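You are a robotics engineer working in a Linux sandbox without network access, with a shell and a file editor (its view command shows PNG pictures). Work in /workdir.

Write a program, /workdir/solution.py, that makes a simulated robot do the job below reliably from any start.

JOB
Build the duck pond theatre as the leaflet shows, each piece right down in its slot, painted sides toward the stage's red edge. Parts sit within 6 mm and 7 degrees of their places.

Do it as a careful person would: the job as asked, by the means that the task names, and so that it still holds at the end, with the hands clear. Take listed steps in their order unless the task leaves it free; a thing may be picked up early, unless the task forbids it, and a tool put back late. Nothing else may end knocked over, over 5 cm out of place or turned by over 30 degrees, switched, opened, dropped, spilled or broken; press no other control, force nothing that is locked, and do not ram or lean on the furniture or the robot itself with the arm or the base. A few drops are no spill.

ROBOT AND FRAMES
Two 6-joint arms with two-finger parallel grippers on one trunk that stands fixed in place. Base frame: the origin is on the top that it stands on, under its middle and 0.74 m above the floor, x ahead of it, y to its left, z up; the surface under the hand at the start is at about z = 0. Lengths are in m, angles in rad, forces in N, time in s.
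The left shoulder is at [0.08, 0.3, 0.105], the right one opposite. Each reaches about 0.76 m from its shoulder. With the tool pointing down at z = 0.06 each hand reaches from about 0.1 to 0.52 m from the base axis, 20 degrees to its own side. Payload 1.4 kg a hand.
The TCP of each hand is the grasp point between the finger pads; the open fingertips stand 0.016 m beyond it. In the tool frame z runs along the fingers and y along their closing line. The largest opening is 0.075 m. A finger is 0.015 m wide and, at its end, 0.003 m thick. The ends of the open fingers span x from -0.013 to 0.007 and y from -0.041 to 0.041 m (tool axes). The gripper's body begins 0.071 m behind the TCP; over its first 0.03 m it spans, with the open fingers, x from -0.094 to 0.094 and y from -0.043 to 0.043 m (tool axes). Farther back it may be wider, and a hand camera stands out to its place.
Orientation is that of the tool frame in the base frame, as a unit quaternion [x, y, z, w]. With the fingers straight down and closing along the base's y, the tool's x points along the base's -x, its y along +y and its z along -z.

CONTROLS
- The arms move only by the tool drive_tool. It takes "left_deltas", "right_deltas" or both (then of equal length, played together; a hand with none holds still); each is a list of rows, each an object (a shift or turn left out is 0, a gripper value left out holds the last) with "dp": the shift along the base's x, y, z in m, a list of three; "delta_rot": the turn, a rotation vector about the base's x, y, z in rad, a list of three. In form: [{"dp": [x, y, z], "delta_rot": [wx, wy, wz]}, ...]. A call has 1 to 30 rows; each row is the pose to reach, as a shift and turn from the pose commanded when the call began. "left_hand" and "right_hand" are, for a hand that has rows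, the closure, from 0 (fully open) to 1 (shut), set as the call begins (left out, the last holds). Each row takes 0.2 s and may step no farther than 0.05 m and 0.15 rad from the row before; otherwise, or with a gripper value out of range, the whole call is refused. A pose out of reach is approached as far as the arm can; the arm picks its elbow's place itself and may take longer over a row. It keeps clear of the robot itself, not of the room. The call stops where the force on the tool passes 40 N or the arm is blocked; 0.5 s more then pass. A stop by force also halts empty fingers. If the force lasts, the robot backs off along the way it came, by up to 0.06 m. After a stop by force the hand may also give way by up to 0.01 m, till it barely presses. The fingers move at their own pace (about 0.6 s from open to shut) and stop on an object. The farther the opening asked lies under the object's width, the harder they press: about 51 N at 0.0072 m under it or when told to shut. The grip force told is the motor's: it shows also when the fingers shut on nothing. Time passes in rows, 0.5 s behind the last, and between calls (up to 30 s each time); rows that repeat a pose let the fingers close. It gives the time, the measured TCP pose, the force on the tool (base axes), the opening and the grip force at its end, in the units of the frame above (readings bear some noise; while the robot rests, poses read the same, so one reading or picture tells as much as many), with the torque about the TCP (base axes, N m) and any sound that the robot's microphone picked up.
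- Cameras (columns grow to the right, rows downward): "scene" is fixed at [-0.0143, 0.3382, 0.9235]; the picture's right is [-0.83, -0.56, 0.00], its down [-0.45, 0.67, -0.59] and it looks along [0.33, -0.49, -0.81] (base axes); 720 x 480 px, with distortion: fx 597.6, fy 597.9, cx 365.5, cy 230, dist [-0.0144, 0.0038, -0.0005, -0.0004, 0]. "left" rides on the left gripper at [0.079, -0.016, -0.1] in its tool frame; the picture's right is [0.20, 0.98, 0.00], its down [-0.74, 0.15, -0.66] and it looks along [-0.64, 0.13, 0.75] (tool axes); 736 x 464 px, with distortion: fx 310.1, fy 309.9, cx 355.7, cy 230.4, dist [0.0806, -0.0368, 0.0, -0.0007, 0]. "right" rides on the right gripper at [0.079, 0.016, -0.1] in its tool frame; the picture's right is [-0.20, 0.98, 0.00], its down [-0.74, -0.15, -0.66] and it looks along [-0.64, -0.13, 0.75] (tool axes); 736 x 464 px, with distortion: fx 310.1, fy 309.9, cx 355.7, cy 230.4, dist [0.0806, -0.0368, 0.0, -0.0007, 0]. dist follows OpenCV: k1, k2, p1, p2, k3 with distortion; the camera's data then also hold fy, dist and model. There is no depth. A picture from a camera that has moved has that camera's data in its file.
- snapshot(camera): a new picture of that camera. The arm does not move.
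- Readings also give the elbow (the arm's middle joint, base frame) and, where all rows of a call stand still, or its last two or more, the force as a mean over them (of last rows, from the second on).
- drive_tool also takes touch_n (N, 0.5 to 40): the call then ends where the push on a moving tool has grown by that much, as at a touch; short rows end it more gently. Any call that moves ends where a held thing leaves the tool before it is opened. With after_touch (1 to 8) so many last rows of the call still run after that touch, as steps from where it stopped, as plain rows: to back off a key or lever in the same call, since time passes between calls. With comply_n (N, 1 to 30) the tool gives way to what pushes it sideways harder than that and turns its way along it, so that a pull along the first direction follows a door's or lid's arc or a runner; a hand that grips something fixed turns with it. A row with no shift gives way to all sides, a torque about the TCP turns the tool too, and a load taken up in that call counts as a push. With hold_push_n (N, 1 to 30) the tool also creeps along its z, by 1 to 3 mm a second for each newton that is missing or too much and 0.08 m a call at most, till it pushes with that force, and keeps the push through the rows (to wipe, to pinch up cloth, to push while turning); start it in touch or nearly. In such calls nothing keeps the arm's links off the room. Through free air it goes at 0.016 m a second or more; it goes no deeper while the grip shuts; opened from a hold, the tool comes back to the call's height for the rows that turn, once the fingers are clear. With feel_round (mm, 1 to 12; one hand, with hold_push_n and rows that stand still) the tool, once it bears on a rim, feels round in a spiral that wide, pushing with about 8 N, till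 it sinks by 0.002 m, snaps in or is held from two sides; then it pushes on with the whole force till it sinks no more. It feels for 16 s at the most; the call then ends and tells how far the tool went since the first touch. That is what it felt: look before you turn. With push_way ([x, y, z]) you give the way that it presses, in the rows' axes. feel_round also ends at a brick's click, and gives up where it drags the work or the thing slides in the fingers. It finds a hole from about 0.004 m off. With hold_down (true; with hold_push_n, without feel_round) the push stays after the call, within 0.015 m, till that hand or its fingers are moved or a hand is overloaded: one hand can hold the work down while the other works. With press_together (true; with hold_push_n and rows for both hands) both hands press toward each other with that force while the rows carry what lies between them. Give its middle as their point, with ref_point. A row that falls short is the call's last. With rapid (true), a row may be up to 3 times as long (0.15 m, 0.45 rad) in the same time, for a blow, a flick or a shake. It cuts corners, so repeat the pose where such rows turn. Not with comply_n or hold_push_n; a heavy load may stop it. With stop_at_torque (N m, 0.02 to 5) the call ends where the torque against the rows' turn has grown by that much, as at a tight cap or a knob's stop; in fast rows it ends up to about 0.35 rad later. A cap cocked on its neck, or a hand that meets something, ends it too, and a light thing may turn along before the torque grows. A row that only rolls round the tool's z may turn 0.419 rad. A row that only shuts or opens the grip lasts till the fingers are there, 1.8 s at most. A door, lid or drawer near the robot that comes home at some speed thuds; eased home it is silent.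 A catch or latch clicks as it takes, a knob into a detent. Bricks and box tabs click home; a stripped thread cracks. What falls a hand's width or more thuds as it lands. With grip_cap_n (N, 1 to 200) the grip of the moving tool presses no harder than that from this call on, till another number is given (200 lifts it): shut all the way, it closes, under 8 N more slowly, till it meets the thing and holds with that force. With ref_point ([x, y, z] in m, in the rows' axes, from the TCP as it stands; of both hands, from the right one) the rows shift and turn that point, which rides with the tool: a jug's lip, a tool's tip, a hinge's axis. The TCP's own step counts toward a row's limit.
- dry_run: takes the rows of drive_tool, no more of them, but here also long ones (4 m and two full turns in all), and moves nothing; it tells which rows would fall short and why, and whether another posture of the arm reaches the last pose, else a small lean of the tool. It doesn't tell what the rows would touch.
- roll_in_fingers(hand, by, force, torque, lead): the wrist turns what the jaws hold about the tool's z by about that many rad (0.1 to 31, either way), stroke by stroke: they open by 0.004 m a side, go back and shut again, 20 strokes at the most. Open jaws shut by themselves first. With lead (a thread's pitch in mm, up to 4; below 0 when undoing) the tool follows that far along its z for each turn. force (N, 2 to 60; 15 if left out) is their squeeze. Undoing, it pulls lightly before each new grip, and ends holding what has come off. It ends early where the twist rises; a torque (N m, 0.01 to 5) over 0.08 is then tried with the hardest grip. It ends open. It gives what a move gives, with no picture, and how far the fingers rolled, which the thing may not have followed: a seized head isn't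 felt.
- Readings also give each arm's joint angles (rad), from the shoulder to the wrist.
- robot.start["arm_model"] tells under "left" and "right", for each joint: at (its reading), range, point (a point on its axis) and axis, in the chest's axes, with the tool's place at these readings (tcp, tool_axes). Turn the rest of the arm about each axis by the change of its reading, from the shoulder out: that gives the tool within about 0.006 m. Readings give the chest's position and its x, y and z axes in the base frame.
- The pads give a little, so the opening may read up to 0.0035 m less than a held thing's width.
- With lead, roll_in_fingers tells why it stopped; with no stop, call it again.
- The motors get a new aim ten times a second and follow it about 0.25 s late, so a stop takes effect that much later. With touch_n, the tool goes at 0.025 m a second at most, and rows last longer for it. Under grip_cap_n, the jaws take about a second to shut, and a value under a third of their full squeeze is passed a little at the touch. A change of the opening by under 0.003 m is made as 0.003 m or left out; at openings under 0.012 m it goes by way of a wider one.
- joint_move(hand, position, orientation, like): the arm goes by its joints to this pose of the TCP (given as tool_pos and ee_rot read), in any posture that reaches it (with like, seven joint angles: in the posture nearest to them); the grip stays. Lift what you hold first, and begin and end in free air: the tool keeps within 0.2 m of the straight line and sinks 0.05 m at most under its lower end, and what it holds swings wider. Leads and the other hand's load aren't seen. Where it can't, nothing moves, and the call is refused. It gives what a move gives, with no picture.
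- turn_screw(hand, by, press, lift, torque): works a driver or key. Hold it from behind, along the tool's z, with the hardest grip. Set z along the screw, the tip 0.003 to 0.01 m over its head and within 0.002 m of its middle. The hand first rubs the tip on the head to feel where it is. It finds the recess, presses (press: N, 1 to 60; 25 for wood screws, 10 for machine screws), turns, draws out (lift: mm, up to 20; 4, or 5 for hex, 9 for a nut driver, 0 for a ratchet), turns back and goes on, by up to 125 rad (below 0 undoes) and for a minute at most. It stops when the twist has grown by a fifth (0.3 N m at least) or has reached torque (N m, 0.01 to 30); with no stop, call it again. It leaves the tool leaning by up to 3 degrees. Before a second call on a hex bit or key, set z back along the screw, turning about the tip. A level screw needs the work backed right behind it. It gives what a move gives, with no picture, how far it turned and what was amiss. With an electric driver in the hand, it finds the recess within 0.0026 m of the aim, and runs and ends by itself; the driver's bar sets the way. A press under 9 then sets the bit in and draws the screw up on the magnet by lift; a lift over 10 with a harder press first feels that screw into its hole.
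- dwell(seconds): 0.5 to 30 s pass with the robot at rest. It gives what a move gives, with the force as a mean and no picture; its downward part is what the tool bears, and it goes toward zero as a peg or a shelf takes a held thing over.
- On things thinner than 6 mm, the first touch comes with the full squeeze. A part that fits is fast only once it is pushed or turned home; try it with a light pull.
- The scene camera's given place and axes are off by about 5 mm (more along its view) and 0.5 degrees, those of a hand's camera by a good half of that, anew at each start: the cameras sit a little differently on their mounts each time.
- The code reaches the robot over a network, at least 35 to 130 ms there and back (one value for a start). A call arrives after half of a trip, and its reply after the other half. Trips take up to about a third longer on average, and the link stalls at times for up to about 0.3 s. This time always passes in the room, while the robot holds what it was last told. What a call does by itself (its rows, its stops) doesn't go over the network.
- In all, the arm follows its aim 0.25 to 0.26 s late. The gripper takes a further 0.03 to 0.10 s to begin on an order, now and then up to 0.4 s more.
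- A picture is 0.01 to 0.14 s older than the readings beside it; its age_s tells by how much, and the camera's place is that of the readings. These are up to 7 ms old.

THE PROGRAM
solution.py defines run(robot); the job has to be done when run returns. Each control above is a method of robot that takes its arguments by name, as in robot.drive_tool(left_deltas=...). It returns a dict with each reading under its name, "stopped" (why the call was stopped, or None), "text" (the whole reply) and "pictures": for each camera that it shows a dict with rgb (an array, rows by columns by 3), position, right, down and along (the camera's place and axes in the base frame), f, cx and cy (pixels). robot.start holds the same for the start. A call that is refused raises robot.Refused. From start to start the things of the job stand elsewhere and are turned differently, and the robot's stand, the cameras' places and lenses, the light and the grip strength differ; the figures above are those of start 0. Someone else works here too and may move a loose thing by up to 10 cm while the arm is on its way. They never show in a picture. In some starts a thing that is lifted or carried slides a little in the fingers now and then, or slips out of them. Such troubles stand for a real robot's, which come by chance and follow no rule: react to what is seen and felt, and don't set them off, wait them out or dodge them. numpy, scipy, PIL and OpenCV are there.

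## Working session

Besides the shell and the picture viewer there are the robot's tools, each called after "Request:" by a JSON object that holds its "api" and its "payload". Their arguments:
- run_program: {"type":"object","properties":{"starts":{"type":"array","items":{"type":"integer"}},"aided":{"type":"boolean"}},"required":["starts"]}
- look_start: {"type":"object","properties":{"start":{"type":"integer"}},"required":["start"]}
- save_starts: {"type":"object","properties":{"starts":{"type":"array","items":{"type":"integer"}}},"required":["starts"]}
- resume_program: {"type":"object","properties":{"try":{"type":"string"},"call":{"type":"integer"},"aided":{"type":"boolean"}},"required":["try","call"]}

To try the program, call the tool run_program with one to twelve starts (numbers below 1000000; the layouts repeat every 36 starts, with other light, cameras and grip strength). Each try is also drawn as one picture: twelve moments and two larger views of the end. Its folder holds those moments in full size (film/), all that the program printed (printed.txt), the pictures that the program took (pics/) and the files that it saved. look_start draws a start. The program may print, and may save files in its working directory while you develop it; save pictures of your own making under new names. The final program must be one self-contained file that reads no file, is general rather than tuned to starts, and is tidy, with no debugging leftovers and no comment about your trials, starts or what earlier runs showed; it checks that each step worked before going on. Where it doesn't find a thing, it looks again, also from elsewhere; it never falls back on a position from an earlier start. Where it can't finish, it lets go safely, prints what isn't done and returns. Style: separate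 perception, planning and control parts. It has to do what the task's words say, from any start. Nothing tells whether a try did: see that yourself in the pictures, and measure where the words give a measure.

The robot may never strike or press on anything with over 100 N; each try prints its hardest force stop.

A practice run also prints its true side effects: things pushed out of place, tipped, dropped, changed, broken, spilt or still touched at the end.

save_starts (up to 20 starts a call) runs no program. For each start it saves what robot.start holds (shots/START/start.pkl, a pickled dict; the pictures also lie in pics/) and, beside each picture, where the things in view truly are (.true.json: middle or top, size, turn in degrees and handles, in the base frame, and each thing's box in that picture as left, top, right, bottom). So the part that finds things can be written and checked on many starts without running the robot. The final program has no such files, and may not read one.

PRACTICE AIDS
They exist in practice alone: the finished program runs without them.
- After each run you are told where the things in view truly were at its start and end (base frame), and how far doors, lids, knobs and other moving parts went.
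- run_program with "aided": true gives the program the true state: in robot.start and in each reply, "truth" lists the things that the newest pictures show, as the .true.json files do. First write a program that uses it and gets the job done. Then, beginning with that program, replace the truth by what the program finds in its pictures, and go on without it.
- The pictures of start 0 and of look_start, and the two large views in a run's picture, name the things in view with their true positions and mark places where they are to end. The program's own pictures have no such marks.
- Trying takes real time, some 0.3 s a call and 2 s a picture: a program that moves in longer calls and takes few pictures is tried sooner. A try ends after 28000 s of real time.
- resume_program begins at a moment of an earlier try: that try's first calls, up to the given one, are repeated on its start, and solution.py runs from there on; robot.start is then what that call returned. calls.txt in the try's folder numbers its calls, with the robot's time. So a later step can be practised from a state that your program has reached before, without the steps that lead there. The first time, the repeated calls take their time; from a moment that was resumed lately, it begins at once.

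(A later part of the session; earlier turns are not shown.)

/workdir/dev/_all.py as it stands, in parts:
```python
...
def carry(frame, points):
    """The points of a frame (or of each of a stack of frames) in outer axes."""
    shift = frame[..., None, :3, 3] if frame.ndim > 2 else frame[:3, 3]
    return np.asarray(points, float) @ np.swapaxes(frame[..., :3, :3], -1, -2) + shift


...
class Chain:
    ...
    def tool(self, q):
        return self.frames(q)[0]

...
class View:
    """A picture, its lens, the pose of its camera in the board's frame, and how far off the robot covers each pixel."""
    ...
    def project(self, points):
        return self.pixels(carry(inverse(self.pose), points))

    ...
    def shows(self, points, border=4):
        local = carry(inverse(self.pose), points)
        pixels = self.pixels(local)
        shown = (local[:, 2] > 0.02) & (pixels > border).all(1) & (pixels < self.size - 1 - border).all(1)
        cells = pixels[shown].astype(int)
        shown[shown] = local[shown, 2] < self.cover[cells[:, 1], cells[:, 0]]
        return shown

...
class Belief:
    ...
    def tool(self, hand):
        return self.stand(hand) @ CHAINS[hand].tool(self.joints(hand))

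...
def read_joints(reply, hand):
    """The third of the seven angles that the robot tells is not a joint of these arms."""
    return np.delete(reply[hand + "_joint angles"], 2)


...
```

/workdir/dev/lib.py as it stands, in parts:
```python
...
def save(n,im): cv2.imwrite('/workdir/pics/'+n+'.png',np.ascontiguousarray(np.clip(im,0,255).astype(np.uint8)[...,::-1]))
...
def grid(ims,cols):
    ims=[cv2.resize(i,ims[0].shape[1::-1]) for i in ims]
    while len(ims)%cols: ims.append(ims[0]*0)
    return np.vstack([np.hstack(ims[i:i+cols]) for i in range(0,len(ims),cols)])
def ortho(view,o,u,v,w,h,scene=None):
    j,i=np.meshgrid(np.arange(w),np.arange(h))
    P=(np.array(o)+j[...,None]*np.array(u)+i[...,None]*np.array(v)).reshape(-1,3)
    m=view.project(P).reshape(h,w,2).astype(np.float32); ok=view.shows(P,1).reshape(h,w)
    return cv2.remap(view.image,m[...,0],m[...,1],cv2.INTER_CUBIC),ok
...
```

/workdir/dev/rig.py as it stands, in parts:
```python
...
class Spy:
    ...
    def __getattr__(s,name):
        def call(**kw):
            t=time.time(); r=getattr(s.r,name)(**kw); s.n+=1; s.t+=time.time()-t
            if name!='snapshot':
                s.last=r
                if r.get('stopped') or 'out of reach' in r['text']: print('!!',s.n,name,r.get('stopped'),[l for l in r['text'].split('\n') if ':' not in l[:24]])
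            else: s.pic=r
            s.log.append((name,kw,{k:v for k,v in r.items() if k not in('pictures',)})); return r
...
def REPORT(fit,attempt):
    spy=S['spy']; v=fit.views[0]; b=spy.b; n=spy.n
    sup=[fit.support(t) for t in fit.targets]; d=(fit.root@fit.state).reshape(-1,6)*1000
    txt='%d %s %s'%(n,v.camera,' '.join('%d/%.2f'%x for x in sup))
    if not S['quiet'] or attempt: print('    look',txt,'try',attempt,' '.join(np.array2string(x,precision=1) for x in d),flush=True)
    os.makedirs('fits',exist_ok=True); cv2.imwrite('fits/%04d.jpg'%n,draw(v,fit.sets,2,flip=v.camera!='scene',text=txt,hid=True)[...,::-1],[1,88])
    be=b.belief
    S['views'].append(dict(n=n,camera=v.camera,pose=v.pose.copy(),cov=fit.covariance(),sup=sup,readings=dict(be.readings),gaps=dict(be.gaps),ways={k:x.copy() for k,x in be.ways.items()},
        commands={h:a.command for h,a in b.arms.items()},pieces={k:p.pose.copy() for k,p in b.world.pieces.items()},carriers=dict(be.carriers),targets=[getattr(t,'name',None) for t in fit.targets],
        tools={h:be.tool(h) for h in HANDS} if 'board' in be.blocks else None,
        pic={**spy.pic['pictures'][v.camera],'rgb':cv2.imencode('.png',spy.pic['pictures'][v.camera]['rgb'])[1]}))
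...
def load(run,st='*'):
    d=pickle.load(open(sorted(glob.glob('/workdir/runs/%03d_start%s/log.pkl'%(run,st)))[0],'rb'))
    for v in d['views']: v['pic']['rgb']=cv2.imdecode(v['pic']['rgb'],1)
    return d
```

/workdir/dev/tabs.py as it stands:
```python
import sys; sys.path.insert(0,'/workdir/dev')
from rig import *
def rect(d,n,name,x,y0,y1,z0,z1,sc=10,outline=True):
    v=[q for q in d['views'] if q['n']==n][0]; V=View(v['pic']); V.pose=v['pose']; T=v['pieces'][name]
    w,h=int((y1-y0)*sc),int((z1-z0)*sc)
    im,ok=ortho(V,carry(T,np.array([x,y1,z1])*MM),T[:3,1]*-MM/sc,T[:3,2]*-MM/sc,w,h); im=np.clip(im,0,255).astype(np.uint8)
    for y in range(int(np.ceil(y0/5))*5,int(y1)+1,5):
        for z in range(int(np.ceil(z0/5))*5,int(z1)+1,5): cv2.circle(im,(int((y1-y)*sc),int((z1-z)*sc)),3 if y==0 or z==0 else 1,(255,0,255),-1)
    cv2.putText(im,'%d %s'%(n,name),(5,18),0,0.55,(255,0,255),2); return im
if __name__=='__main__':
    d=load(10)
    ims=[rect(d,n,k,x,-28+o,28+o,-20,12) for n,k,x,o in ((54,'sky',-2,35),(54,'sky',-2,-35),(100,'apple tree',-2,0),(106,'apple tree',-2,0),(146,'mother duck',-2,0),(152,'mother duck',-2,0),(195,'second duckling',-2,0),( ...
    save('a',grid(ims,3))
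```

View /workdir/pics/a.png

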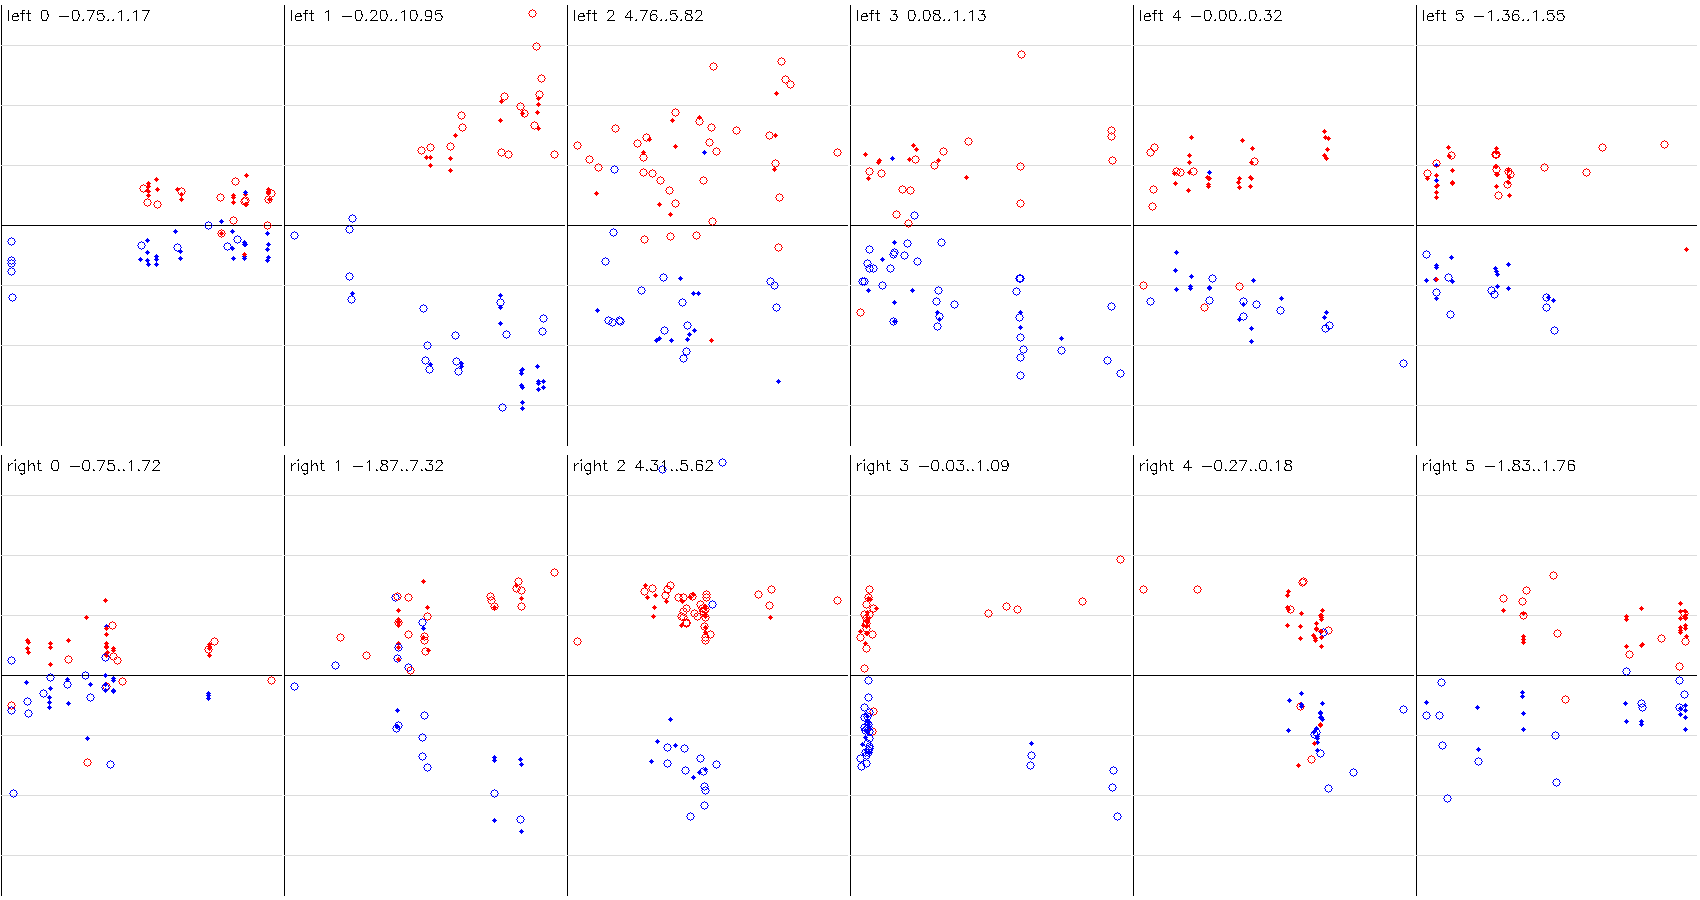

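```bash
cd /workdir; grep -v look runs/012_start7/printed.txt | head -150
```

```text
[0.04]
drive [0, -0.5, 1, -0.5, 0, 0]
 4.0 1.2s   1.4   5.7 |  -2.2  -2.1 |   5.7  23.1 |  -2.4 -11.8 |   3.4  -9.5 |   2.7 -13.0
 1.0 1.2s  -0.2   5.9 |   1.2  -7.3 |   8.1  23.0 |   3.1 -18.8 |  -0.7  -8.9 |  -0.2 -12.8
 1.0 1.1s   0.2   5.8 |  -0.6 -10.7 |   1.4  29.7 |  -0.8 -22.0 |   0.1  -9.0 |   0.1 -12.9
 1.0 1.2s  -0.3   6.0 |   1.1 -15.8 |  23.8  13.9 | -12.1 -14.0 |  -1.2  -7.7 |  -2.1 -10.9
 0.3 1.2s   0.3   5.7 |   0.1 -17.1 |  -0.2  16.5 |   0.0 -15.2 |   0.2  -7.9 |   0.2 -11.1
 0.3 1.1s   0.2   5.5 |  -0.5 -17.8 |   1.3  17.6 |  -0.8 -15.6 |   0.1  -8.0 |   0.1 -11.3
 0.3 1.2s   0.5   5.0 |  -3.0 -16.0 |   9.9  10.1 |  -7.0  -9.7 |   0.3  -8.4 |   0.4 -11.7
-4.0 1.2s  -0.1   5.1 |   2.3  -2.3 |  -3.9 -18.1 |   3.1   3.1 |  -1.2  -7.1 |   0.1 -11.8
-1.0 1.1s   0.4   4.7 |  -1.6   3.4 |   2.9 -28.9 |  -3.0  10.1 |   0.4  -7.6 |  -2.3  -9.5
-1.0 1.2s   0.5   4.3 |   2.6   4.7 | -15.8 -21.1 |   4.1  10.0 |   1.6  -9.1 |   0.4  -9.9
-1.0 1.1s  -0.7   4.9 |   1.1   7.6 |  -2.0 -27.1 |   1.3  12.7 |  -3.0  -6.1 |   0.4 -10.3
-1.0 1.2s   1.1   3.8 |  -3.0  14.6 |  -8.9 -26.3 |  -1.4  18.2 |   4.5 -10.5 |   1.8 -12.1
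-0.3 1.2s   0.3   3.5 |   0.3  15.5 |  -0.9 -27.8 |   0.5  18.8 |   0.2 -10.7 |   0.2 -12.4
-0.3 1.1s   0.0   3.5 |   0.2  16.5 |  -0.7 -29.5 |   0.5  19.5 |   0.0 -10.7 |   0.0 -12.4
-0.3 1.2s  -0.6   4.0 |   1.4  16.3 |  -6.7 -25.2 |   4.1  16.6 |  -2.9  -7.8 |  -2.1 -10.3
 0.0 1.2s   0.1   3.9 |   0.7  15.6 |  -1.5 -23.6 |   0.8  15.8 |   0.1  -7.9 |   0.1 -10.4
drive [0, 0, 1, -1, 0, 0]
 4.0 1.1s   0.1   3.8 |  -2.7  18.3 |   5.6   2.7 |  -9.0  -7.3 |  -1.0  -6.9 |   0.5 -10.9
 1.0 1.2s   0.5   3.3 |   2.6  15.8 |  -0.5  11.3 |  -2.1 -13.1 |   0.3  -7.3 |   0.4 -11.3
 1.0 1.1s  -0.3   3.6 |   0.1  15.7 |  11.8   7.4 | -11.8  -9.3 |  -0.2  -7.1 |  -0.2 -11.1
 1.0 1.2s   0.6   3.0 |  -5.1  20.8 |  22.1  -6.6 | -17.1  -0.2 |   0.4  -7.5 |   0.5 -11.6
 0.3 1.2s   0.1   2.9 |   0.3  20.5 |  -0.1  -4.1 |  -0.2  -2.4 |   0.1  -7.6 |   0.1 -11.6
 0.3 1.1s  -0.5   3.4 |   1.2  19.3 |   3.3  -5.0 |  -4.4  -0.4 |  -0.3  -7.2 |  -0.4 -11.3
 0.3 1.2s   0.1   3.3 |   0.3  19.0 |  -0.1  -2.5 |  -0.2  -2.5 |   0.1  -7.3 |   0.1 -11.4
-4.0 1.3s  -0.2   3.4 |   1.1  17.8 |  -3.0 -31.5 |   6.7  22.8 |  -0.5  -6.8 |   0.1 -11.5
-1.0 1.2s   0.2   3.3 |  -0.1  17.9 |  -0.7 -38.8 |   0.7  30.0 |   0.1  -6.9 |   0.1 -11.6
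-1.0 1.2s  -0.0   3.3 |   1.4  16.5 | -11.9 -34.9 |  13.8  24.2 |   0.7  -7.7 |   0.0 -11.6
-1.0 1.1s   1.0   2.2 |  -0.4  16.9 |  -2.4 -40.6 |   5.3  27.0 |   1.0  -8.6 |   0.3 -11.9
-1.0 1.2s  -1.3   3.5 |  -0.5  17.4 |  -8.0 -40.6 |   8.0  26.9 |  -2.9  -5.8 |  -2.1  -9.8
-0.3 1.1s   1.0   2.5 |   0.9  16.5 |  -8.4 -34.6 |   5.2  24.1 |   1.4  -7.1 |   0.0  -9.9
-0.3 1.2s  -0.9   3.4 |  -1.3  17.8 |  -7.2 -29.7 |   6.0  20.6 |  -0.9  -6.2 |  -0.2  -9.6
-0.3 1.2s   0.6   2.9 |  -1.7  19.5 |   2.7 -34.8 |  -0.3  23.3 |   2.4  -8.6 |   1.6 -11.2
 0.0 1.1s  -0.3   3.2 |   3.3  16.2 |  -6.8 -28.0 |   5.1  18.2 |  -1.3  -7.3 |   0.0 -11.2
drive [0, 1, 0, 0, 0, 0]
 4.0 1.2s  -0.2   3.3 |  24.8  23.4 | -13.5 -14.5 |   2.0  16.1 |  -0.7  -6.5 |  -1.4  -9.8
 1.0 1.1s   0.1   3.2 |   4.0  27.4 |   2.2 -16.7 |  -1.6  17.7 |  -1.4  -5.2 |  -2.1  -7.7
 1.0 1.2s   0.5   2.7 |  17.1  18.2 |  -6.2 -10.5 |   8.8   8.9 |  -0.2  -4.9 |   0.1  -7.8
 1.0 1.2s  -0.3   3.0 |   5.0  21.2 |   1.2 -11.7 |   1.9   7.0 |   0.2  -5.1 |   0.1  -7.9
 0.3 1.1s   0.2   2.7 |   0.5  23.1 |   0.4 -12.0 |  -0.9   7.9 |   0.2  -5.3 |   0.2  -8.1
 0.3 1.2s   0.1   2.6 |   0.3  25.2 |  -0.2 -11.9 |  -0.2   8.1 |   0.1  -5.3 |   0.1  -8.2
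 0.3 1.2s   0.0   2.6 |  -0.2  27.7 |   0.7 -12.6 |  -0.5   8.6 |   0.0  -5.3 |   0.0  -8.2
-4.0 1.1s   0.1   2.5 |   1.2  -5.5 |  -5.8  -6.8 |   4.4   4.2 |  -0.9  -4.4 |  -2.4  -5.8
-1.0 1.2s   0.3   2.2 |   0.1 -13.6 |  -2.2  -4.6 |   2.0   2.2 |   0.2  -4.6 |   0.3  -6.1
-1.0 1.1s   0.0   2.2 |  -3.8 -17.8 |   6.2 -10.8 |  -5.1   7.3 |  -0.3  -4.3 |   0.5  -6.6
-1.0 1.2s   0.6   1.6 |   0.4 -26.2 |  -9.9  -1.0 |   7.3  -0.0 |   2.1  -6.4 |   2.1  -8.7
-1.0 1.2s  -0.3   1.9 |  -2.9 -31.3 |   4.7  -5.6 |  -3.2   3.2 |   1.0  -7.3 |  -0.4  -8.3
-0.3 1.1s  -0.2   2.1 |   2.1 -35.8 |  -4.6  -1.0 |   2.3   0.9 |  -3.2  -4.1 |   0.2  -8.5
-0.3 1.2s  -0.0   2.1 | -16.5 -21.7 |  -2.7   1.7 |   2.5  -1.7 |   0.3  -4.5 |  -2.1  -6.4
-0.3 1.3s  -0.3   2.4 |   0.1 -24.2 |  -0.5   2.3 |   0.5  -2.2 |  -0.2  -4.3 |  -0.2  -6.2
 0.0 1.2s   0.6   1.9 |  -2.9 -21.3 |   5.5  -3.2 |  -4.2   2.0 |   1.5  -5.8 |   0.2  -6.4
drive [0.3, 0, 0, 0, 0.6, 0.6]
 4.0 1.1s   3.9   7.6 |   0.8 -22.1 |  -2.5  -0.7 |   2.3  -0.3 |   5.0   8.5 |   4.7   8.1
 1.0 1.2s   0.2   9.8 |  -0.0 -22.1 |  -0.8   0.1 |   0.8  -1.1 |   0.1  13.1 |   0.1  12.7
 1.0 1.1s   3.5   8.7 |  -0.5 -21.6 |   0.7  -0.6 |  -0.2  -0.9 |   4.3  13.7 |   3.9  13.6
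 1.0 1.2s   2.5   8.7 |   0.6 -22.2 |  -1.9   1.3 |   1.1  -2.0 |   8.8   9.7 |   8.8   9.6
 0.3 1.2s   0.3   9.1 |   0.3 -22.6 |  -1.0   2.2 |   0.6  -2.6 |   0.2  10.9 |   0.2  10.8
 0.3 1.1s   0.3   9.5 |  -0.6 -22.0 |   0.6   1.7 |  -0.1  -2.6 |   0.2  12.1 |   0.3  12.0
 0.3 1.2s   0.5   9.7 |   1.4 -23.4 |  -2.7   4.4 |   1.3  -3.8 |   0.3  13.2 |   0.4  13.0
-4.0 1.2s  -0.2   0.2 |  -2.6 -20.8 |   4.5  -0.1 |  -3.4  -0.5 |   1.1  -7.0 |  -0.4  -5.8
-1.0 1.1s  -0.4  -1.8 |  -1.6 -19.2 |   2.6  -2.7 |  -1.0   0.5 |  -0.2 -11.6 |  -0.3 -10.3
-1.0 1.2s  -2.5  -1.7 |  -1.2 -18.0 |   2.7  -5.4 |  -2.3   2.8 |  -2.0 -14.4 |  -6.4  -8.7
-1.0 1.2s  -2.0  -2.1 |   1.7 -19.7 |  -3.7  -1.6 |   2.9  -0.1 |  -7.5 -11.7 |  -2.1 -11.4
-1.0 1.1s  -0.1  -4.4 |  -0.5 -19.2 |   0.9  -2.5 |  -0.3   0.2 |  -0.1 -16.4 |  -0.1 -16.1
-0.3 1.2s   0.0  -5.1 |   0.2 -19.4 |  -0.7  -1.8 |   0.5  -0.3 |   0.0 -17.8 |   0.0 -17.5
-0.3 1.2s  -0.5  -5.3 |  -0.8 -18.5 |   1.6  -3.4 |  -1.0   0.7 |  -1.9 -17.4 |  -8.6 -10.4
-0.3 1.1s  -0.3  -5.7 |   0.5 -19.0 |  -2.0  -1.4 |   1.6  -0.9 |  -0.2 -18.6 |  -0.2 -11.6
 0.0 1.2s  -0.5  -5.2 |  -1.4 -17.6 |   2.9  -4.2 |  -2.5   1.6 |  -1.8 -16.8 |   0.3 -11.9
joint [0, -0.5, 1, -0.5, 0, 0]
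 4.0 0.8s  -0.4  -4.8 |   0.1 -33.7 |   7.2  20.6 |   3.0 -17.4 |  -0.0 -16.8 |  -1.0 -10.9
 1.0 0.7s   0.5  -5.3 |  -4.0 -33.7 |  11.1  17.4 |  -5.8 -15.6 |  -7.0  -9.7 |  -3.9  -7.0
 1.0 0.8s  -0.2  -5.1 |  -7.6 -30.1 |  15.2  10.2 |  -6.0 -13.6 |  -1.3  -8.4 |   0.0  -7.1
 1.0 0.8s  -0.2  -4.9 |   1.4 -35.5 |  -2.8  21.0 |   1.4 -19.0 |  -0.1  -8.3 |  -0.2  -6.9
 0.3 0.7s   0.0  -4.9 |   0.0 -36.7 |   0.0  23.4 |   0.0 -20.2 |   0.0  -8.3 |   0.0  -6.9
 0.3 0.8s  -0.3  -4.6 |   0.1 -37.9 |  -0.5  26.3 |   0.5 -21.9 |  -0.2  -8.1 |  -0.2  -6.6
 0.3 0.8s  -0.2  -4.4 |  -8.5 -30.7 |  17.4  11.3 |  -8.9 -14.2 |  -0.1  -8.0 |  -0.2  -6.5
-4.0 0.8s  -0.0  -4.4 |   0.9 -15.5 |  -1.4 -19.3 |   0.6   1.2 |  -0.0  -8.0 |  -0.0  -6.4
-1.0 0.7s   0.2  -4.6 |   0.7 -12.2 | -13.3 -14.0 |  -2.5   7.7 |   0.3  -8.3 |   0.7  -7.1
-1.0 0.8s   0.0  -4.6 |   0.2  -8.3 |  -0.7 -21.3 |   0.5  11.2 |   0.0  -8.3 |   0.0  -7.1
-1.0 0.8s  -0.9  -3.7 |  -1.0  -3.4 | -13.8 -15.6 |   3.5  11.7 |  -1.7  -6.6 |  -1.0  -6.1
-1.0 0.7s  -0.1  -3.6 |  -0.3   0.9 |   0.1 -23.7 |   0.2  15.5 |  -0.1  -6.5 |  -0.1  -6.1
-0.3 0.8s   0.2  -3.8 |   3.4  -1.3 | -18.3  -7.8 |  10.6   6.1 |   1.0  -7.5 |   0.5  -6.5
-0.3 0.8s  -0.1  -3.8 |  -1.6   1.5 |   3.1 -13.3 |  -1.5   8.7 |  -0.0  -7.5 |  -0.1  -6.5
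-0.3 0.7s  -0.2  -3.6 |   0.6   2.1 |  -1.4 -14.3 |   0.9   9.1 |  -0.1  -7.3 |  -0.1  -6.3
 0.0 0.8s   0.0  -3.6 |   0.2   1.9 |  -0.8 -13.5 |   0.6   8.5 |   0.0  -7.3 |   0.0  -6.3
joint [0, 0, 1, -1, 0, 0]
 4.0 0.8s  -0.3  -3.3 |  -1.5   3.4 |   4.2  14.3 |  -6.4 -17.1 |  -0.4  -7.0 |   1.6  -7.9
 1.0 0.8s   0.8  -4.1 |   4.8  -1.4 |  -3.6  25.9 |  -2.4 -22.7 |   1.1  -8.1 |  -1.4  -6.5
 1.0 0.7s  -1.7  -2.4 |  -2.2   0.9 |   9.5  24.4 |  -8.7 -22.0 |  -3.0  -5.0 |  -1.1  -5.4
 1.0 0.8s   0.4  -2.8 |  -3.5   4.3 |  22.1  10.3 | -15.9 -14.1 |   1.6  -6.7 |   2.2  -7.6
 0.3 0.8s   0.2  -3.0 |   1.2   3.1 |  -2.2  14.9 |  -0.1 -16.4 |   0.7  -7.4 |  -1.9  -5.7
 0.3 0.7s   0.5  -3.6 |   0.7   2.4 |  -1.4  18.7 |  -0.9 -17.9 |   1.5  -8.9 |   0.2  -5.9
 0.3 0.8s  -1.2  -2.4 |   0.5   1.9 |  -0.2  21.3 |  -0.4 -19.9 |  -3.9  -5.0 |  -0.5  -5.3
-4.0 0.8s   0.5  -2.8 |   0.4   1.5 |  -1.9  -8.8 |   3.2   8.9 |   2.2  -7.2 |   0.2  -5.5
-1.0 0.7s  -0.0  -2.8 |  -2.2   3.8 |   4.7 -21.5 |   2.3  14.5 |  -0.4  -6.8 |   0.2  -5.7
-1.0 0.8s  -0.6  -2.3 |   1.5   2.3 | -14.9 -14.6 |   9.8  12.8 |  -0.5  -6.3 |   1.4  -7.1
-1.0 0.8s   0.8  -3.0 |   0.9   1.3 |  -9.1 -13.5 |  11.3   9.4 |   1.3  -7.6 |   0.6  -7.7
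-1.0 0.8s  -0.6  -2.4 |  -4.0   5.3 |  -2.6 -18.9 |   1.9  15.5 |  -0.0  -7.5 |  -0.7  -7.0
-0.3 0.8s   0.3  -2.7 |  -0.6   5.9 |   0.6 -21.8 |  -0.0  17.9 |   0.2  -7.8 |   0.3  -7.3
-0.3 0.7s  -0.7  -2.1 |   1.9   4.0 |  -4.1 -20.1 |   5.7  14.7 |   0.3  -8.1 |  -0.5  -6.8
-0.3 0.8s   0.2  -2.3 |  -0.1   4.1 |  -8.7 -13.8 |   5.9  11.1 |  -1.2  -6.9 |  -1.7  -5.1
 0.0 0.8s  -0.6  -1.7 |   0.6   3.5 |  -1.3 -12.4 |   1.9   9.3 |  -1.0  -5.9 |   1.6  -6.7
joint [0, 1, 0, 0, 0, 0]
 4.0 0.7s   1.1  -2.8 |   7.7  27.8 |   0.9 -13.3 |  -0.7   9.9 |   1.1  -7.0 |   1.1  -7.8
 1.0 0.8s   0.5  -3.2 |  16.2  19.5 |  -3.6  -9.7 |   4.1   5.9 |   2.0  -9.0 |  -0.3  -7.5
 1.0 0.8s  -0.8  -2.4 |   0.7  26.8 |   0.5 -10.2 |   0.9   4.9 |  -2.2  -6.8 |  -2.3  -5.2
 1.0 0.8s   0.4  -2.8 |  14.8  20.0 |   0.1 -10.2 |  -1.1   6.0 |  -1.4  -5.5 |   0.5  -5.7
 0.3 0.7s   0.4  -3.2 |   1.2  21.2 |  -2.6  -7.6 |   2.6   3.4 |   2.7  -8.1 |   2.0  -7.7
 0.3 0.8s  -0.2  -3.0 |   0.2  23.4 |   0.1  -7.7 |  -0.2   3.7 |  -0.1  -8.0 |  -0.1  -7.5
 0.3 0.8s  -0.4  -2.7 |  -1.4  27.2 |   3.3 -11.0 |  -3.1   6.8 |  -2.7  -5.3 |  -2.0  -5.5
-4.0 0.7s  -0.4  -2.3 |  -2.5  -2.3 |   0.0 -11.1 |   0.6   6.2 |   1.4  -6.8 |   1.3  -6.9
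-1.0 0.8s  -0.4  -1.9 |   1.8 -12.0 | -10.2  -0.8 |   5.7   0.5 |  -1.5  -5.2 |  -2.2  -4.7
-1.0 0.8s   0.2  -2.1 |   1.4 -21.4 | -13.5  12.7 |  10.7 -10.2 |   2.2  -7.5 |   2.3  -7.0
-1.0 0.8s  -0.5  -1.6 |   1.1 -30.5 |  -0.5  13.2 |   1.5 -11.7 |  -2.0  -5.5 |  -2.1  -4.9
-1.0 0.7s   1.0  -2.6 |  -2.6 -35.8 |   3.2   9.9 |  -2.9  -8.8 |   1.4  -6.9 |   0.1  -5.0
-0.3 0.8s  -0.7  -1.9 |  -0.6 -37.7 |   0.6   9.4 |   0.2  -9.0 |  -0.4  -6.4 |  -0.6  -4.5
-0.3 0.7s  -0.2  -1.7 | -13.4 -26.7 |   7.6   1.8 |  -3.7  -5.3 |   1.6  -8.0 |   1.7  -6.2
-0.3 0.8s   0.1  -1.8 |  -3.6 -25.5 |   3.3  -1.5 |  -3.0  -2.3 |  -0.7  -7.3 |   0.0  -6.3
 0.0 0.8s   0.0  -1.8 |   0.0 -25.5 |   0.0  -1.5 |   0.0  -2.3 |   0.0  -7.3 |   0.0  -6.3
joint [0.3, 0, 0, 0, 0.6, 0.6]
 4.0 0.7s   4.5   3.4 |   2.3 -27.8 |  -5.3   3.8 |   4.1  -6.4 |   1.1  10.7 |   1.9  11.1
 1.0 0.8s   1.4   4.4 |  -1.8 -25.9 |   2.6   1.3 |  -1.8  -4.6 |   8.7   6.8 |   5.9  10.0
 1.0 0.8s  -0.7   7.5 |  -1.0 -25.0 |   2.3  -1.0 |  -1.6  -3.0 |   0.1  11.5 |   1.3  13.5
 1.0 0.7s   3.1   6.8 |  -0.2 -24.7 |   0.0  -1.0 |  -0.1  -2.9 |   9.2   7.1 |   9.3   9.0
 0.3 0.8s   0.4   7.1 |   2.1 -26.8 |  -4.4   3.4 |   3.5  -6.4 |   1.7   6.8 |  -0.4  10.9
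 0.3 0.8s   0.0   7.9 |   0.2 -27.1 |  -0.8   4.2 |   0.6  -6.9 |   0.0   8.2 |   0.0  12.3
 0.3 0.7s   0.4   8.2 |   0.9 -27.9 |  -1.9   6.1 |   0.9  -7.9 |   0.3   9.4 |   0.3  13.4
-4.0 0.8s  -1.6   0.2 |  -4.4 -23.5 |   8.2  -2.1 |  -5.4  -2.4 |   0.7 -10.5 |   0.3  -6.1
-1.0 0.8s  -2.6   0.3 |  -0.2 -23.3 |   0.3  -2.4 |  -0.5  -2.0 |  -5.7  -9.6 |  -0.4 -10.6
-1.0 0.7s  -1.4  -0.7 |  -1.9 -21.4 |   2.7  -5.1 |  -2.6   0.7 |  -5.4  -9.0 |  -3.9 -11.5
-1.0 0.8s   0.4  -3.5 |   1.5 -22.9 |  -4.3  -0.8 |   2.7  -2.0 |   1.3 -15.1 |  -4.8 -11.4
-1.0 0.7s  -1.1  -4.9 |   1.3 -24.2 |  -2.5   1.7 |   1.0  -3.0 | -10.0  -9.9 |  -4.9 -11.4
-0.3 0.8s   0.2  -5.8 |  -0.2 -24.0 |  -0.1   1.8 |   0.2  -3.3 |   0.1 -11.5 |   0.1 -12.9
-0.3 0.8s  -0.3  -6.2 |  -0.1 -23.9 |   0.2   1.5 |  -0.0  -3.2 |  -0.2 -12.7 |  -0.2 -14.1
-0.3 0.7s   0.0  -6.9 |   0.4 -24.3 |  -1.6   3.1 |   1.1  -4.4 |   0.0 -14.2 |   0.0 -15.6
 0.0 0.8s  -0.7  -6.2 |  -1.1 -23.2 |   2.3   0.8 |  -2.2  -2.1 |  -1.9 -12.2 |   0.1 -15.7
calls 190 real 255 in calls 239 cpu 17
```

```bash
cd /workdir/dev; cat > t13.py <<'E'
from rig import *
d=load(12,7); c=CHAINS['left']; last=None; out=[]
for i,(n,kw,r) in enumerate(d['log']):
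    if n=='joint_move' and i>100:
        q=read_joints(r,'left'); cmd=np.delete(kw['like'],2)
        if last is not None: out.append(' | '.join('%4.0f %4.0f'%(1000*(q-last)[j],1000*(cmd-q)[j]) for j in range(6))+'   '+str(r['left_force'])+' %.1f'%r['time_s'])
        last=q
print('\n'.join(out))
print(d['log'][-1][2]['text'])
E
python t13.py
```

```text
  -2   -4 |   -2  -36 |    7   19 |   -1  -18 |   -8   -9 |   -3   -8   [2.2, -4.3, 1.8] 212.5
   0   -4 |   -7  -33 |   14   13 |   -6  -16 |    0   -9 |    0   -8   [2.5, -4.0, 1.1] 213.3
   0   -4 |    0  -37 |    0   21 |   -1  -19 |    0   -9 |    0   -8   [2.4, -4.7, 2.3] 214.1
   0   -4 |    0  -38 |    0   24 |    0  -20 |    0   -9 |   -2   -6   [3.6, -4.7, 2.0] 214.8
   0   -4 |   -2  -37 |    0   26 |    0  -21 |    0   -9 |    0   -6   [2.8, -3.4, 2.2] 215.6
   0   -4 |   -7  -31 |   16   13 |   -7  -15 |    0   -9 |    0   -6   [2.3, -3.9, 0.8] 216.4
   0   -4 |    0  -15 |    0  -19 |    0    1 |   -2   -7 |    0   -6   [-0.8, 0.1, -0.3] 217.2
   0   -4 |    0  -11 |  -14  -13 |    0    5 |    0   -7 |    0   -6   [-1.9, 0.5, -1.6] 217.9
   0   -4 |    0   -7 |    0  -21 |    0    9 |    0   -7 |    0   -6   [-0.8, 1.4, -1.6] 218.7
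   0   -4 |    0   -3 |  -16  -13 |    1   12 |    0   -7 |    0   -6   [-1.8, 2.6, -1.9] 219.5
   0   -4 |    0    1 |    0  -21 |    2   14 |    0   -7 |    0   -6   [-2.3, 1.8, -1.6] 220.2
   0   -4 |    0    2 |  -12  -12 |    5   10 |    0   -7 |    0   -6   [-1.8, 3.1, -2.5] 221.0
   0   -4 |    2    1 |    0  -14 |    2    9 |    0   -7 |    0   -6   [-2.6, 2.2, -1.1] 221.8
   0   -4 |    0    2 |    0  -17 |    0   10 |    0   -7 |    0   -6   [-2.5, 1.8, -2.3] 222.5
   0   -4 |    0    2 |    0  -17 |    0   10 |    0   -7 |    0   -6   [-1.8, 2.6, -2.0] 223.3
   0   -4 |    0    2 |    0   15 |   -3  -19 |    0   -7 |    0   -6   [0.9, -1.2, 1.8] 224.1
  -2   -2 |    0    2 |    5   18 |   -7  -20 |    0   -7 |    0   -6   [1.1, -2.1, 2.1] 224.9
   0   -2 |    0    2 |    5   21 |   -7  -21 |    0   -7 |    0   -6   [0.2, -1.7, 1.8] 225.6
   0   -2 |    0    2 |   14   15 |   -9  -20 |    0   -7 |    0   -6   [0.1, -1.3, 1.0] 226.4
   0   -2 |    0    2 |    0   18 |   -4  -18 |    0   -7 |    0   -6   [0.6, -1.0, 0.9] 227.2
   0   -2 |    0    2 |    2   18 |   -3  -18 |    0   -7 |    0   -6   [0.8, -0.9, 1.2] 227.9
   0   -2 |    0    2 |    0   21 |    0  -20 |    0   -7 |    0   -6   [0.9, -1.5, 1.6] 228.7
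   0   -2 |    0    2 |    0  -11 |    2   10 |    0   -7 |    0   -6   [-0.8, 1.3, -1.8] 229.5
   0   -2 |    0    2 |    0  -19 |    7   11 |    0   -7 |    0   -6   [-2.7, 1.8, -1.7] 230.2
   0   -2 |    0    2 |  -12  -15 |    7   12 |    0   -7 |    0   -6   [-2.9, 2.0, -1.6] 231.0
   0   -2 |    0    2 |   -7  -16 |    8   12 |    0   -7 |    0   -6   [-2.2, 3.7, -2.8] 231.8
   0   -2 |    0    2 |  -12  -12 |    9   11 |    0   -7 |    0   -6   [-2.1, 2.3, -1.6] 232.6
   0   -2 |    0    2 |    0  -15 |    2   11 |    0   -7 |    0   -6   [-1.1, 1.0, -1.4] 233.4
   0   -2 |    0    2 |    0  -17 |    3   11 |    0   -7 |    0   -6   [-1.8, 2.0, -2.3] 234.1
   0   -2 |    0    2 |   -7  -13 |    4    9 |    0   -7 |    0   -6   [-2.3, 2.4, -2.9] 234.9
   0   -2 |    0    2 |    0  -13 |    0    9 |    0   -7 |    0   -6   [-2.0, 1.3, -2.2] 235.7
   0   -2 |    7   27 |    0  -13 |    0    9 |    0   -7 |    0   -6   [-1.8, 1.5, -1.0] 236.4
   0   -2 |   16   19 |    0  -13 |    3    6 |    0   -7 |    0   -6   [-2.7, 4.2, -2.4] 237.2
   0   -2 |    0   27 |    0  -13 |    0    6 |    0   -7 |    0   -6   [-2.3, 2.9, -1.1] 238.0
   0   -2 |   15   20 |   -2  -11 |    0    6 |    0   -7 |    0   -6   [-1.8, 1.8, -1.1] 238.8
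   0   -2 |    0   23 |    2  -13 |    0    6 |    0   -7 |    0   -6   [-0.6, 1.3, 0.1] 239.5
   0   -2 |    0   25 |   -2  -11 |    0    6 |    0   -7 |    0   -6   [-1.8, 2.4, -1.2] 240.3
   0   -2 |    0   28 |    0  -11 |    0    6 |    0   -7 |    0   -6   [-0.3, 0.3, -0.6] 241.1
   0   -2 |   -1   -3 |   -2   -9 |    2    4 |    0   -7 |    0   -6   [-2.5, 3.2, -2.2] 241.8
   0   -2 |    0  -11 |   -7   -2 |    3    1 |    0   -7 |    0   -6   [1.5, -2.4, 0.4] 242.6
   0   -2 |    0  -19 |  -10    8 |    7   -6 |    0   -7 |    0   -6   [-1.6, 1.0, -2.3] 243.4
   0   -2 |    0  -27 |    3    5 |    0   -6 |    0   -7 |    0   -6   [-0.7, 0.1, -2.1] 244.2
   0   -2 |   -2  -33 |   -1    6 |    2   -8 |    0   -7 |    0   -6   [1.5, -2.6, 0.7] 244.9
   0   -2 |    0  -36 |    0    6 |    0   -8 |    0   -7 |    0   -6   [0.7, -1.1, -1.6] 245.7
  -2   -0 |  -12  -26 |    5    1 |   -3   -5 |    0   -7 |    0   -6   [2.8, -4.2, 2.3] 246.4
   0   -0 |   -2  -27 |    2   -1 |   -2   -3 |    0   -7 |    0   -6   [2.2, -2.8, 0.7] 247.2
   0   -0 |    0  -27 |    0   -1 |    0   -3 |    0   -7 |    0   -6   [2.0, -3.1, 1.1] 248.0
   6    3 |    0  -27 |    0   -1 |    2   -5 |    2   10 |    2   11   [1.3, -1.7, 1.0] 248.7
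   0    6 |    0  -27 |   -2    1 |    0   -5 |    7    8 |    5   11   [2.8, -2.0, -0.1] 249.5
   1    7 |    0  -27 |    2   -1 |    0   -5 |    1   12 |    2   14   [1.8, -1.4, 0.8] 250.3
   2    7 |    0  -27 |   -2    1 |    0   -5 |    9    7 |    8   10   [1.8, -3.2, 0.6] 251.0
   2    6 |    0  -27 |    0    1 |    0   -5 |    4    5 |    2   10   [1.5, -2.1, 0.7] 251.8
   0    7 |   -2  -25 |    0    1 |    0   -5 |    0    6 |    0   11   [2.4, -2.6, 0.2] 252.6
   0    7 |    0  -25 |    0    1 |    0   -5 |    0    8 |    0   13   [2.6, -1.8, 0.2] 253.3
  -2   -0 |    0  -25 |    2   -1 |    0   -5 |   -2  -10 |   -2   -5   [-0.5, 0.1, -1.1] 254.1
  -3    0 |    0  -25 |    0   -1 |   -2   -3 |   -5   -9 |    0   -9   [0.7, -0.7, -1.4] 254.9
   0   -2 |    0  -25 |   -2    1 |    0   -3 |   -4  -10 |   -1  -13   [-1.2, 1.8, -2.6] 255.6
   0   -4 |    0  -25 |    0    1 |    0   -3 |    0  -15 |   -7  -11   [0.1, -1.3, -0.8] 256.4
  -2   -5 |    0  -25 |    0    1 |    0   -3 |   -9  -11 |   -4  -12   [0.3, -1.5, -0.1] 257.1
   0   -5 |   -2  -23 |    0    1 |    0   -3 |   -1  -11 |    0  -13   [1.0, -1.1, 0.0] 257.9
   0   -6 |    0  -23 |    0    1 |    0   -3 |    0  -13 |    0  -15   [-0.8, 0.0, -1.2] 258.7
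   0   -7 |    0  -23 |    0    1 |    0   -3 |    0  -14 |    0  -16   [-0.3, 0.7, -0.9] 259.4
   0   -7 |    0  -23 |    0    1 |    0   -3 |    0  -14 |    0  -16   [-0.9, -0.7, -1.2] 260.2
time_s: 260.2
left_tool_pos: [0.3315, -0.1749, 0.183]
left_ee_rot: [0.343, 0.867, -0.296, 0.208]
left_force: [-0.9, -0.7, -1.2]
left_moment: [-0.03, -0.02, 0.03]
left_finger_gap: 0.014
left_gripper_force: 0.0
left_joint angles: [0.953, 0.682, 0.0, 0.817, 0.939, 1.318, 0.293]
left_elbow: [0.1677, 0.1479, 0.3098]
right_tool_pos: [0.2687, -0.4962, 0.3419]
right_ee_rot: [0.321, 0.829, -0.174, 0.423]
right_force: [-0.5, 0.4, -0.2]
right_moment: [0.01, 0.0, -0.01]
right_finger_gap: 0.0144
right_gripper_force: 0.2
right_joint angles: [-0.747, -0.363, 0.0, 1.457, 1.098, 1.581, -0.012]
right_elbow: [0.006, -0.25, 0.352]
chest position: [0.0, -0.0001, 0.105]
chest axes: [[1.0, 0.0, 0.0], [0.0, 1.0, 0.0], [0.0, 0.0, 1.0]]
```

```bash
cd /workdir/dev; cat > t13.py <<'E'
from rig import *
R=[r for run,s in((10,0),(12,7)) for n,kw,r in load(run,s)['log'] if n!='snapshot']
Q=np.array([read_joints(r,h) for r in R[:170] for h in HANDS])
for j in range(6):
    v=np.unique(Q[:,j]); p=np.arange(1.05,4,.0001)*1e-3; s=np.abs(np.exp(2j*np.pi*v[:,None]/p).mean(0)); print(j,len(v),p[s.argmax()],s.max())
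D=np.abs(np.diff(np.array([read_joints(r,'left') for r in R]),axis=0))*1000
print(np.bincount(np.rint(D[D<20]).astype(int)))
c=CHAINS['left']
for a,b in zip(R[-50:-15],R[-49:]):
    qa,qb=read_joints(a,'left'),read_joints(b,'left')
    print(np.rint((qb-qa)*1000),((c.tool(qb)-c.tool(qa))[:3,3]*1000).round(1),(np.subtract(b['left_tool_pos'],a['left_tool_pos'])*1000).round(1), ((b['left_tool_pos']-c.tool(qb)[:3,3])*1000).round(1))
E
python t13.py
```

```text
0 101 0.002341799999999858 0.5806770337809938
1 107 0.002341399999999858 0.5800603433609581
2 165 0.0017452999999999234 0.5278688117352874
3 117 0.002341799999999858 0.525941032009921
4 84 0.0023416999999998577 0.5512034866784817
5 102 0.0023416999999998577 0.5517913868067053
[1418   75  243   37   40   48   16   46   12   20   11    8   18    2   13    3   12   11    2    6]
[0. 0. 0. 0. 0. 0.] [0. 0. 0.] [0.  0.  0.1] [0.5 0.2 0.6]
[ 0.  0.  0. -3.  0.  0.] [ 0.4 -0.5  0.4] [ 0.4 -0.5  0.1] [0.6 0.2 0.4]
[-2.  0.  5. -7.  0.  0.] [ 1.4 -0.1 -1. ] [ 0.6 -1.2 -1. ] [-0.2 -1.   0.3]
[ 0.  0.  5. -7.  0.  0.] [ 0.4 -0.6 -1. ] [ 0.6  0.  -1.1] [-0.1 -0.3  0.2]
[ 0.  0. 14. -9.  0.  0.] [-0.  0. -4.] [ 0.  -0.1 -4.3] [-0.1 -0.4 -0.1]
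[ 0.  0.  0. -4.  0.  0.] [ 0.5 -0.7  0.5] [ 0.3 -0.3  0.1] [-0.3 -0.1 -0.5]
[ 0.  0.  2. -3.  0.  0.] [ 0.2 -0.3 -0.4] [ 0.2 -0.4  0.2] [-0.3 -0.2  0.1]
[0. 0. 0. 0. 0. 0.] [0. 0. 0.] [0.1 0.  0. ] [-0.2 -0.2  0.1]
[0. 0. 0. 2. 0. 0.] [-0.2  0.3 -0.2] [-0.1  0.3  0. ] [-0.  -0.2  0.3]
[0. 0. 0. 7. 0. 0.] [-0.8  1.2 -0.8] [-0.8  1.  -0.8] [ 0.  -0.4  0.4]
[  0.   0. -12.   7.   0.   0.] [ 0.1 -0.1  3.5] [0.2 0.  3.5] [ 0.1 -0.2  0.3]
[ 0.  0. -7.  8.  0.  0.] [-0.4  0.6  1.6] [-0.8  0.7  1.4] [-0.3 -0.1  0.2]
[  0.   0. -12.   9.   0.   0.] [-0.2  0.2  3.3] [0.1 0.5 2.8] [-0.   0.1 -0.3]
[0. 0. 0. 2. 0. 0.] [-0.2  0.3 -0.2] [-0.2  0.   0.1] [ 0.  -0.2  0.1]
[0. 0. 0. 3. 0. 0.] [-0.4  0.5 -0.4] [ 0.1  0.6 -0.2] [ 0.5 -0.1  0.2]
[ 0.  0. -7.  4.  0.  0.] [ 0.  -0.1  2. ] [-0.3  0.   2.5] [ 0.1 -0.   0.7]
[0. 0. 0. 0. 0. 0.] [0. 0. 0.] [0.  0.2 0. ] [0.1 0.2 0.7]
[0. 7. 0. 0. 0. 0.] [ 0.3 -0.5 -3.7] [ 0.  -0.8 -4.3] [-0.2 -0.2  0. ]
[ 0. 16.  0.  3.  0.  0.] [ 0.3 -0.5 -8.7] [ 0.6 -0.7 -7.8] [ 0.1 -0.4  1. ]
[0. 0. 0. 0. 0. 0.] [0. 0. 0.] [ 0.   0.3 -0.6] [ 0.1 -0.1  0.4]
[ 0. 15. -2.  0.  0.  0.] [ 0.7 -1.  -7.2] [ 0.3 -1.2 -7.6] [-0.4 -0.2 -0. ]
[0. 0. 2. 0. 0. 0.] [-0.2  0.2 -0.7] [ 0.1  0.1 -0.1] [-0.1 -0.4  0.6]
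[ 0.  0. -2.  0.  0.  0.] [ 0.2 -0.2  0.7] [ 0.1  0.  -0.1] [-0.2 -0.1 -0.2]
[0. 0. 0. 0. 0. 0.] [0. 0. 0.] [-0.1 -0.1  0. ] [-0.3 -0.2 -0.2]
[ 0. -1. -2.  2.  0.  0.] [-0.1  0.2  1. ] [0.2 0.4 1.2] [ 0.   0.  -0.1]
[ 0.  0. -7.  3.  0.  0.] [ 0.2 -0.3  2.1] [ 0.2 -0.2  2.1] [ 0.   0.1 -0.1]
[  0.   0. -10.   7.   0.   0.] [-0.1  0.1  2.8] [0.  0.3 2.8] [ 0.1  0.3 -0.1]
[0. 0. 3. 0. 0. 0.] [-0.2  0.3 -1.1] [-0.1  0.2 -0.5] [0.2 0.2 0.5]
[ 0. -2. -1.  2.  0.  0.] [-0.2  0.3  1.2] [-0.3 -0.2  0.5] [ 0.2 -0.4 -0.2]
[0. 0. 0. 0. 0. 0.] [0. 0. 0.] [0.2 0.3 0.1] [ 0.4 -0.1 -0.1]
[ -2. -12.   5.  -3.   0.   0.] [0.4 1.3 4.9] [-0.4  1.1  4.7] [-0.4 -0.3 -0.2]
[ 0. -2.  2. -2.  0.  0.] [ 0.  -0.   0.6] [-0.2  0.   1.1] [-0.6 -0.3  0.3]
[0. 0. 0. 0. 0. 0.] [0. 0. 0.] [0. 0. 0.] [-0.6 -0.3  0.3]
[6. 0. 0. 2. 2. 2.] [-2.9 -1.2 -0.3] [-2.  -1.2  0.2] [ 0.2 -0.2  0.8]
[ 0.  0. -2.  0.  7.  5.] [1.  0.1 0.5] [0.4 0.1 0. ] [-0.4 -0.2  0.3]
```

```bash
cd /workdir/dev; cat > t12.py <<'E'
from tabs import *
d=load(10)
def top(n,x,y,sc=10,W=56,H=56,z=29):
    q=[q for q in d['views'] if q['n']==n][0]; v=View(q['pic']); v.pose=q['pose']
    im,ok=ortho(v,np.array([x+H/2,y+W/2,z])*MM,np.array([0,-1,0])*MM/sc,np.array([-1,0,0])*MM/sc,W*sc,H*sc); im=np.clip(im,0,255).astype(np.uint8)
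    for i in range(-25,26,5):
        for j in range(-25,26,5): cv2.circle(im,(int((i+W/2)*sc),int((j+H/2)*sc)),3 if i==0 or j==0 else 1,(255,0,255),-1)
    cv2.putText(im,'%d %s %s'%(n,x,y),(5,18),0,0.55,(255,0,255),2); return im
def best(P,face,lim=160,name=None):
    c=[]
    for q in d['views']:
        if q['camera']=='scene' or q['n']>lim or q['tools'] is None: continue
        p=carry(q['pieces'][name],P) if name else P
        v=View(q['pic']); v.pose=q['pose']; o=q['pose'][:3,3]-p; px=v.project(p[None])[0]
        if v.shows(p[None],40)[0] and px[1]<260: c.append((o@face/np.linalg.norm(o)**2,q['n']))
    return [n for _,n in sorted(c)[::-1]]
ims=[]
for x,y in ((-30,42),(-30,-16),(-58,76),(26,-66)): ims.append(top(best(np.array([x,y,29])*MM,UP,140)[0],x,y))
n=best(np.array([0,-52,135])*MM,-np.eye(3)[0],160,'sky'); print(n)
ims.append(rect(d,n[0],'sky',-2,-80,-24,100,156)); ims.append(rect(d,291,'left pillar',-5,-28,28,90,146))
save('a',grid(ims,3))
E
python t12.py
```

```text
[54, 60, 74, 79, 152, 146, 36, 78]
```

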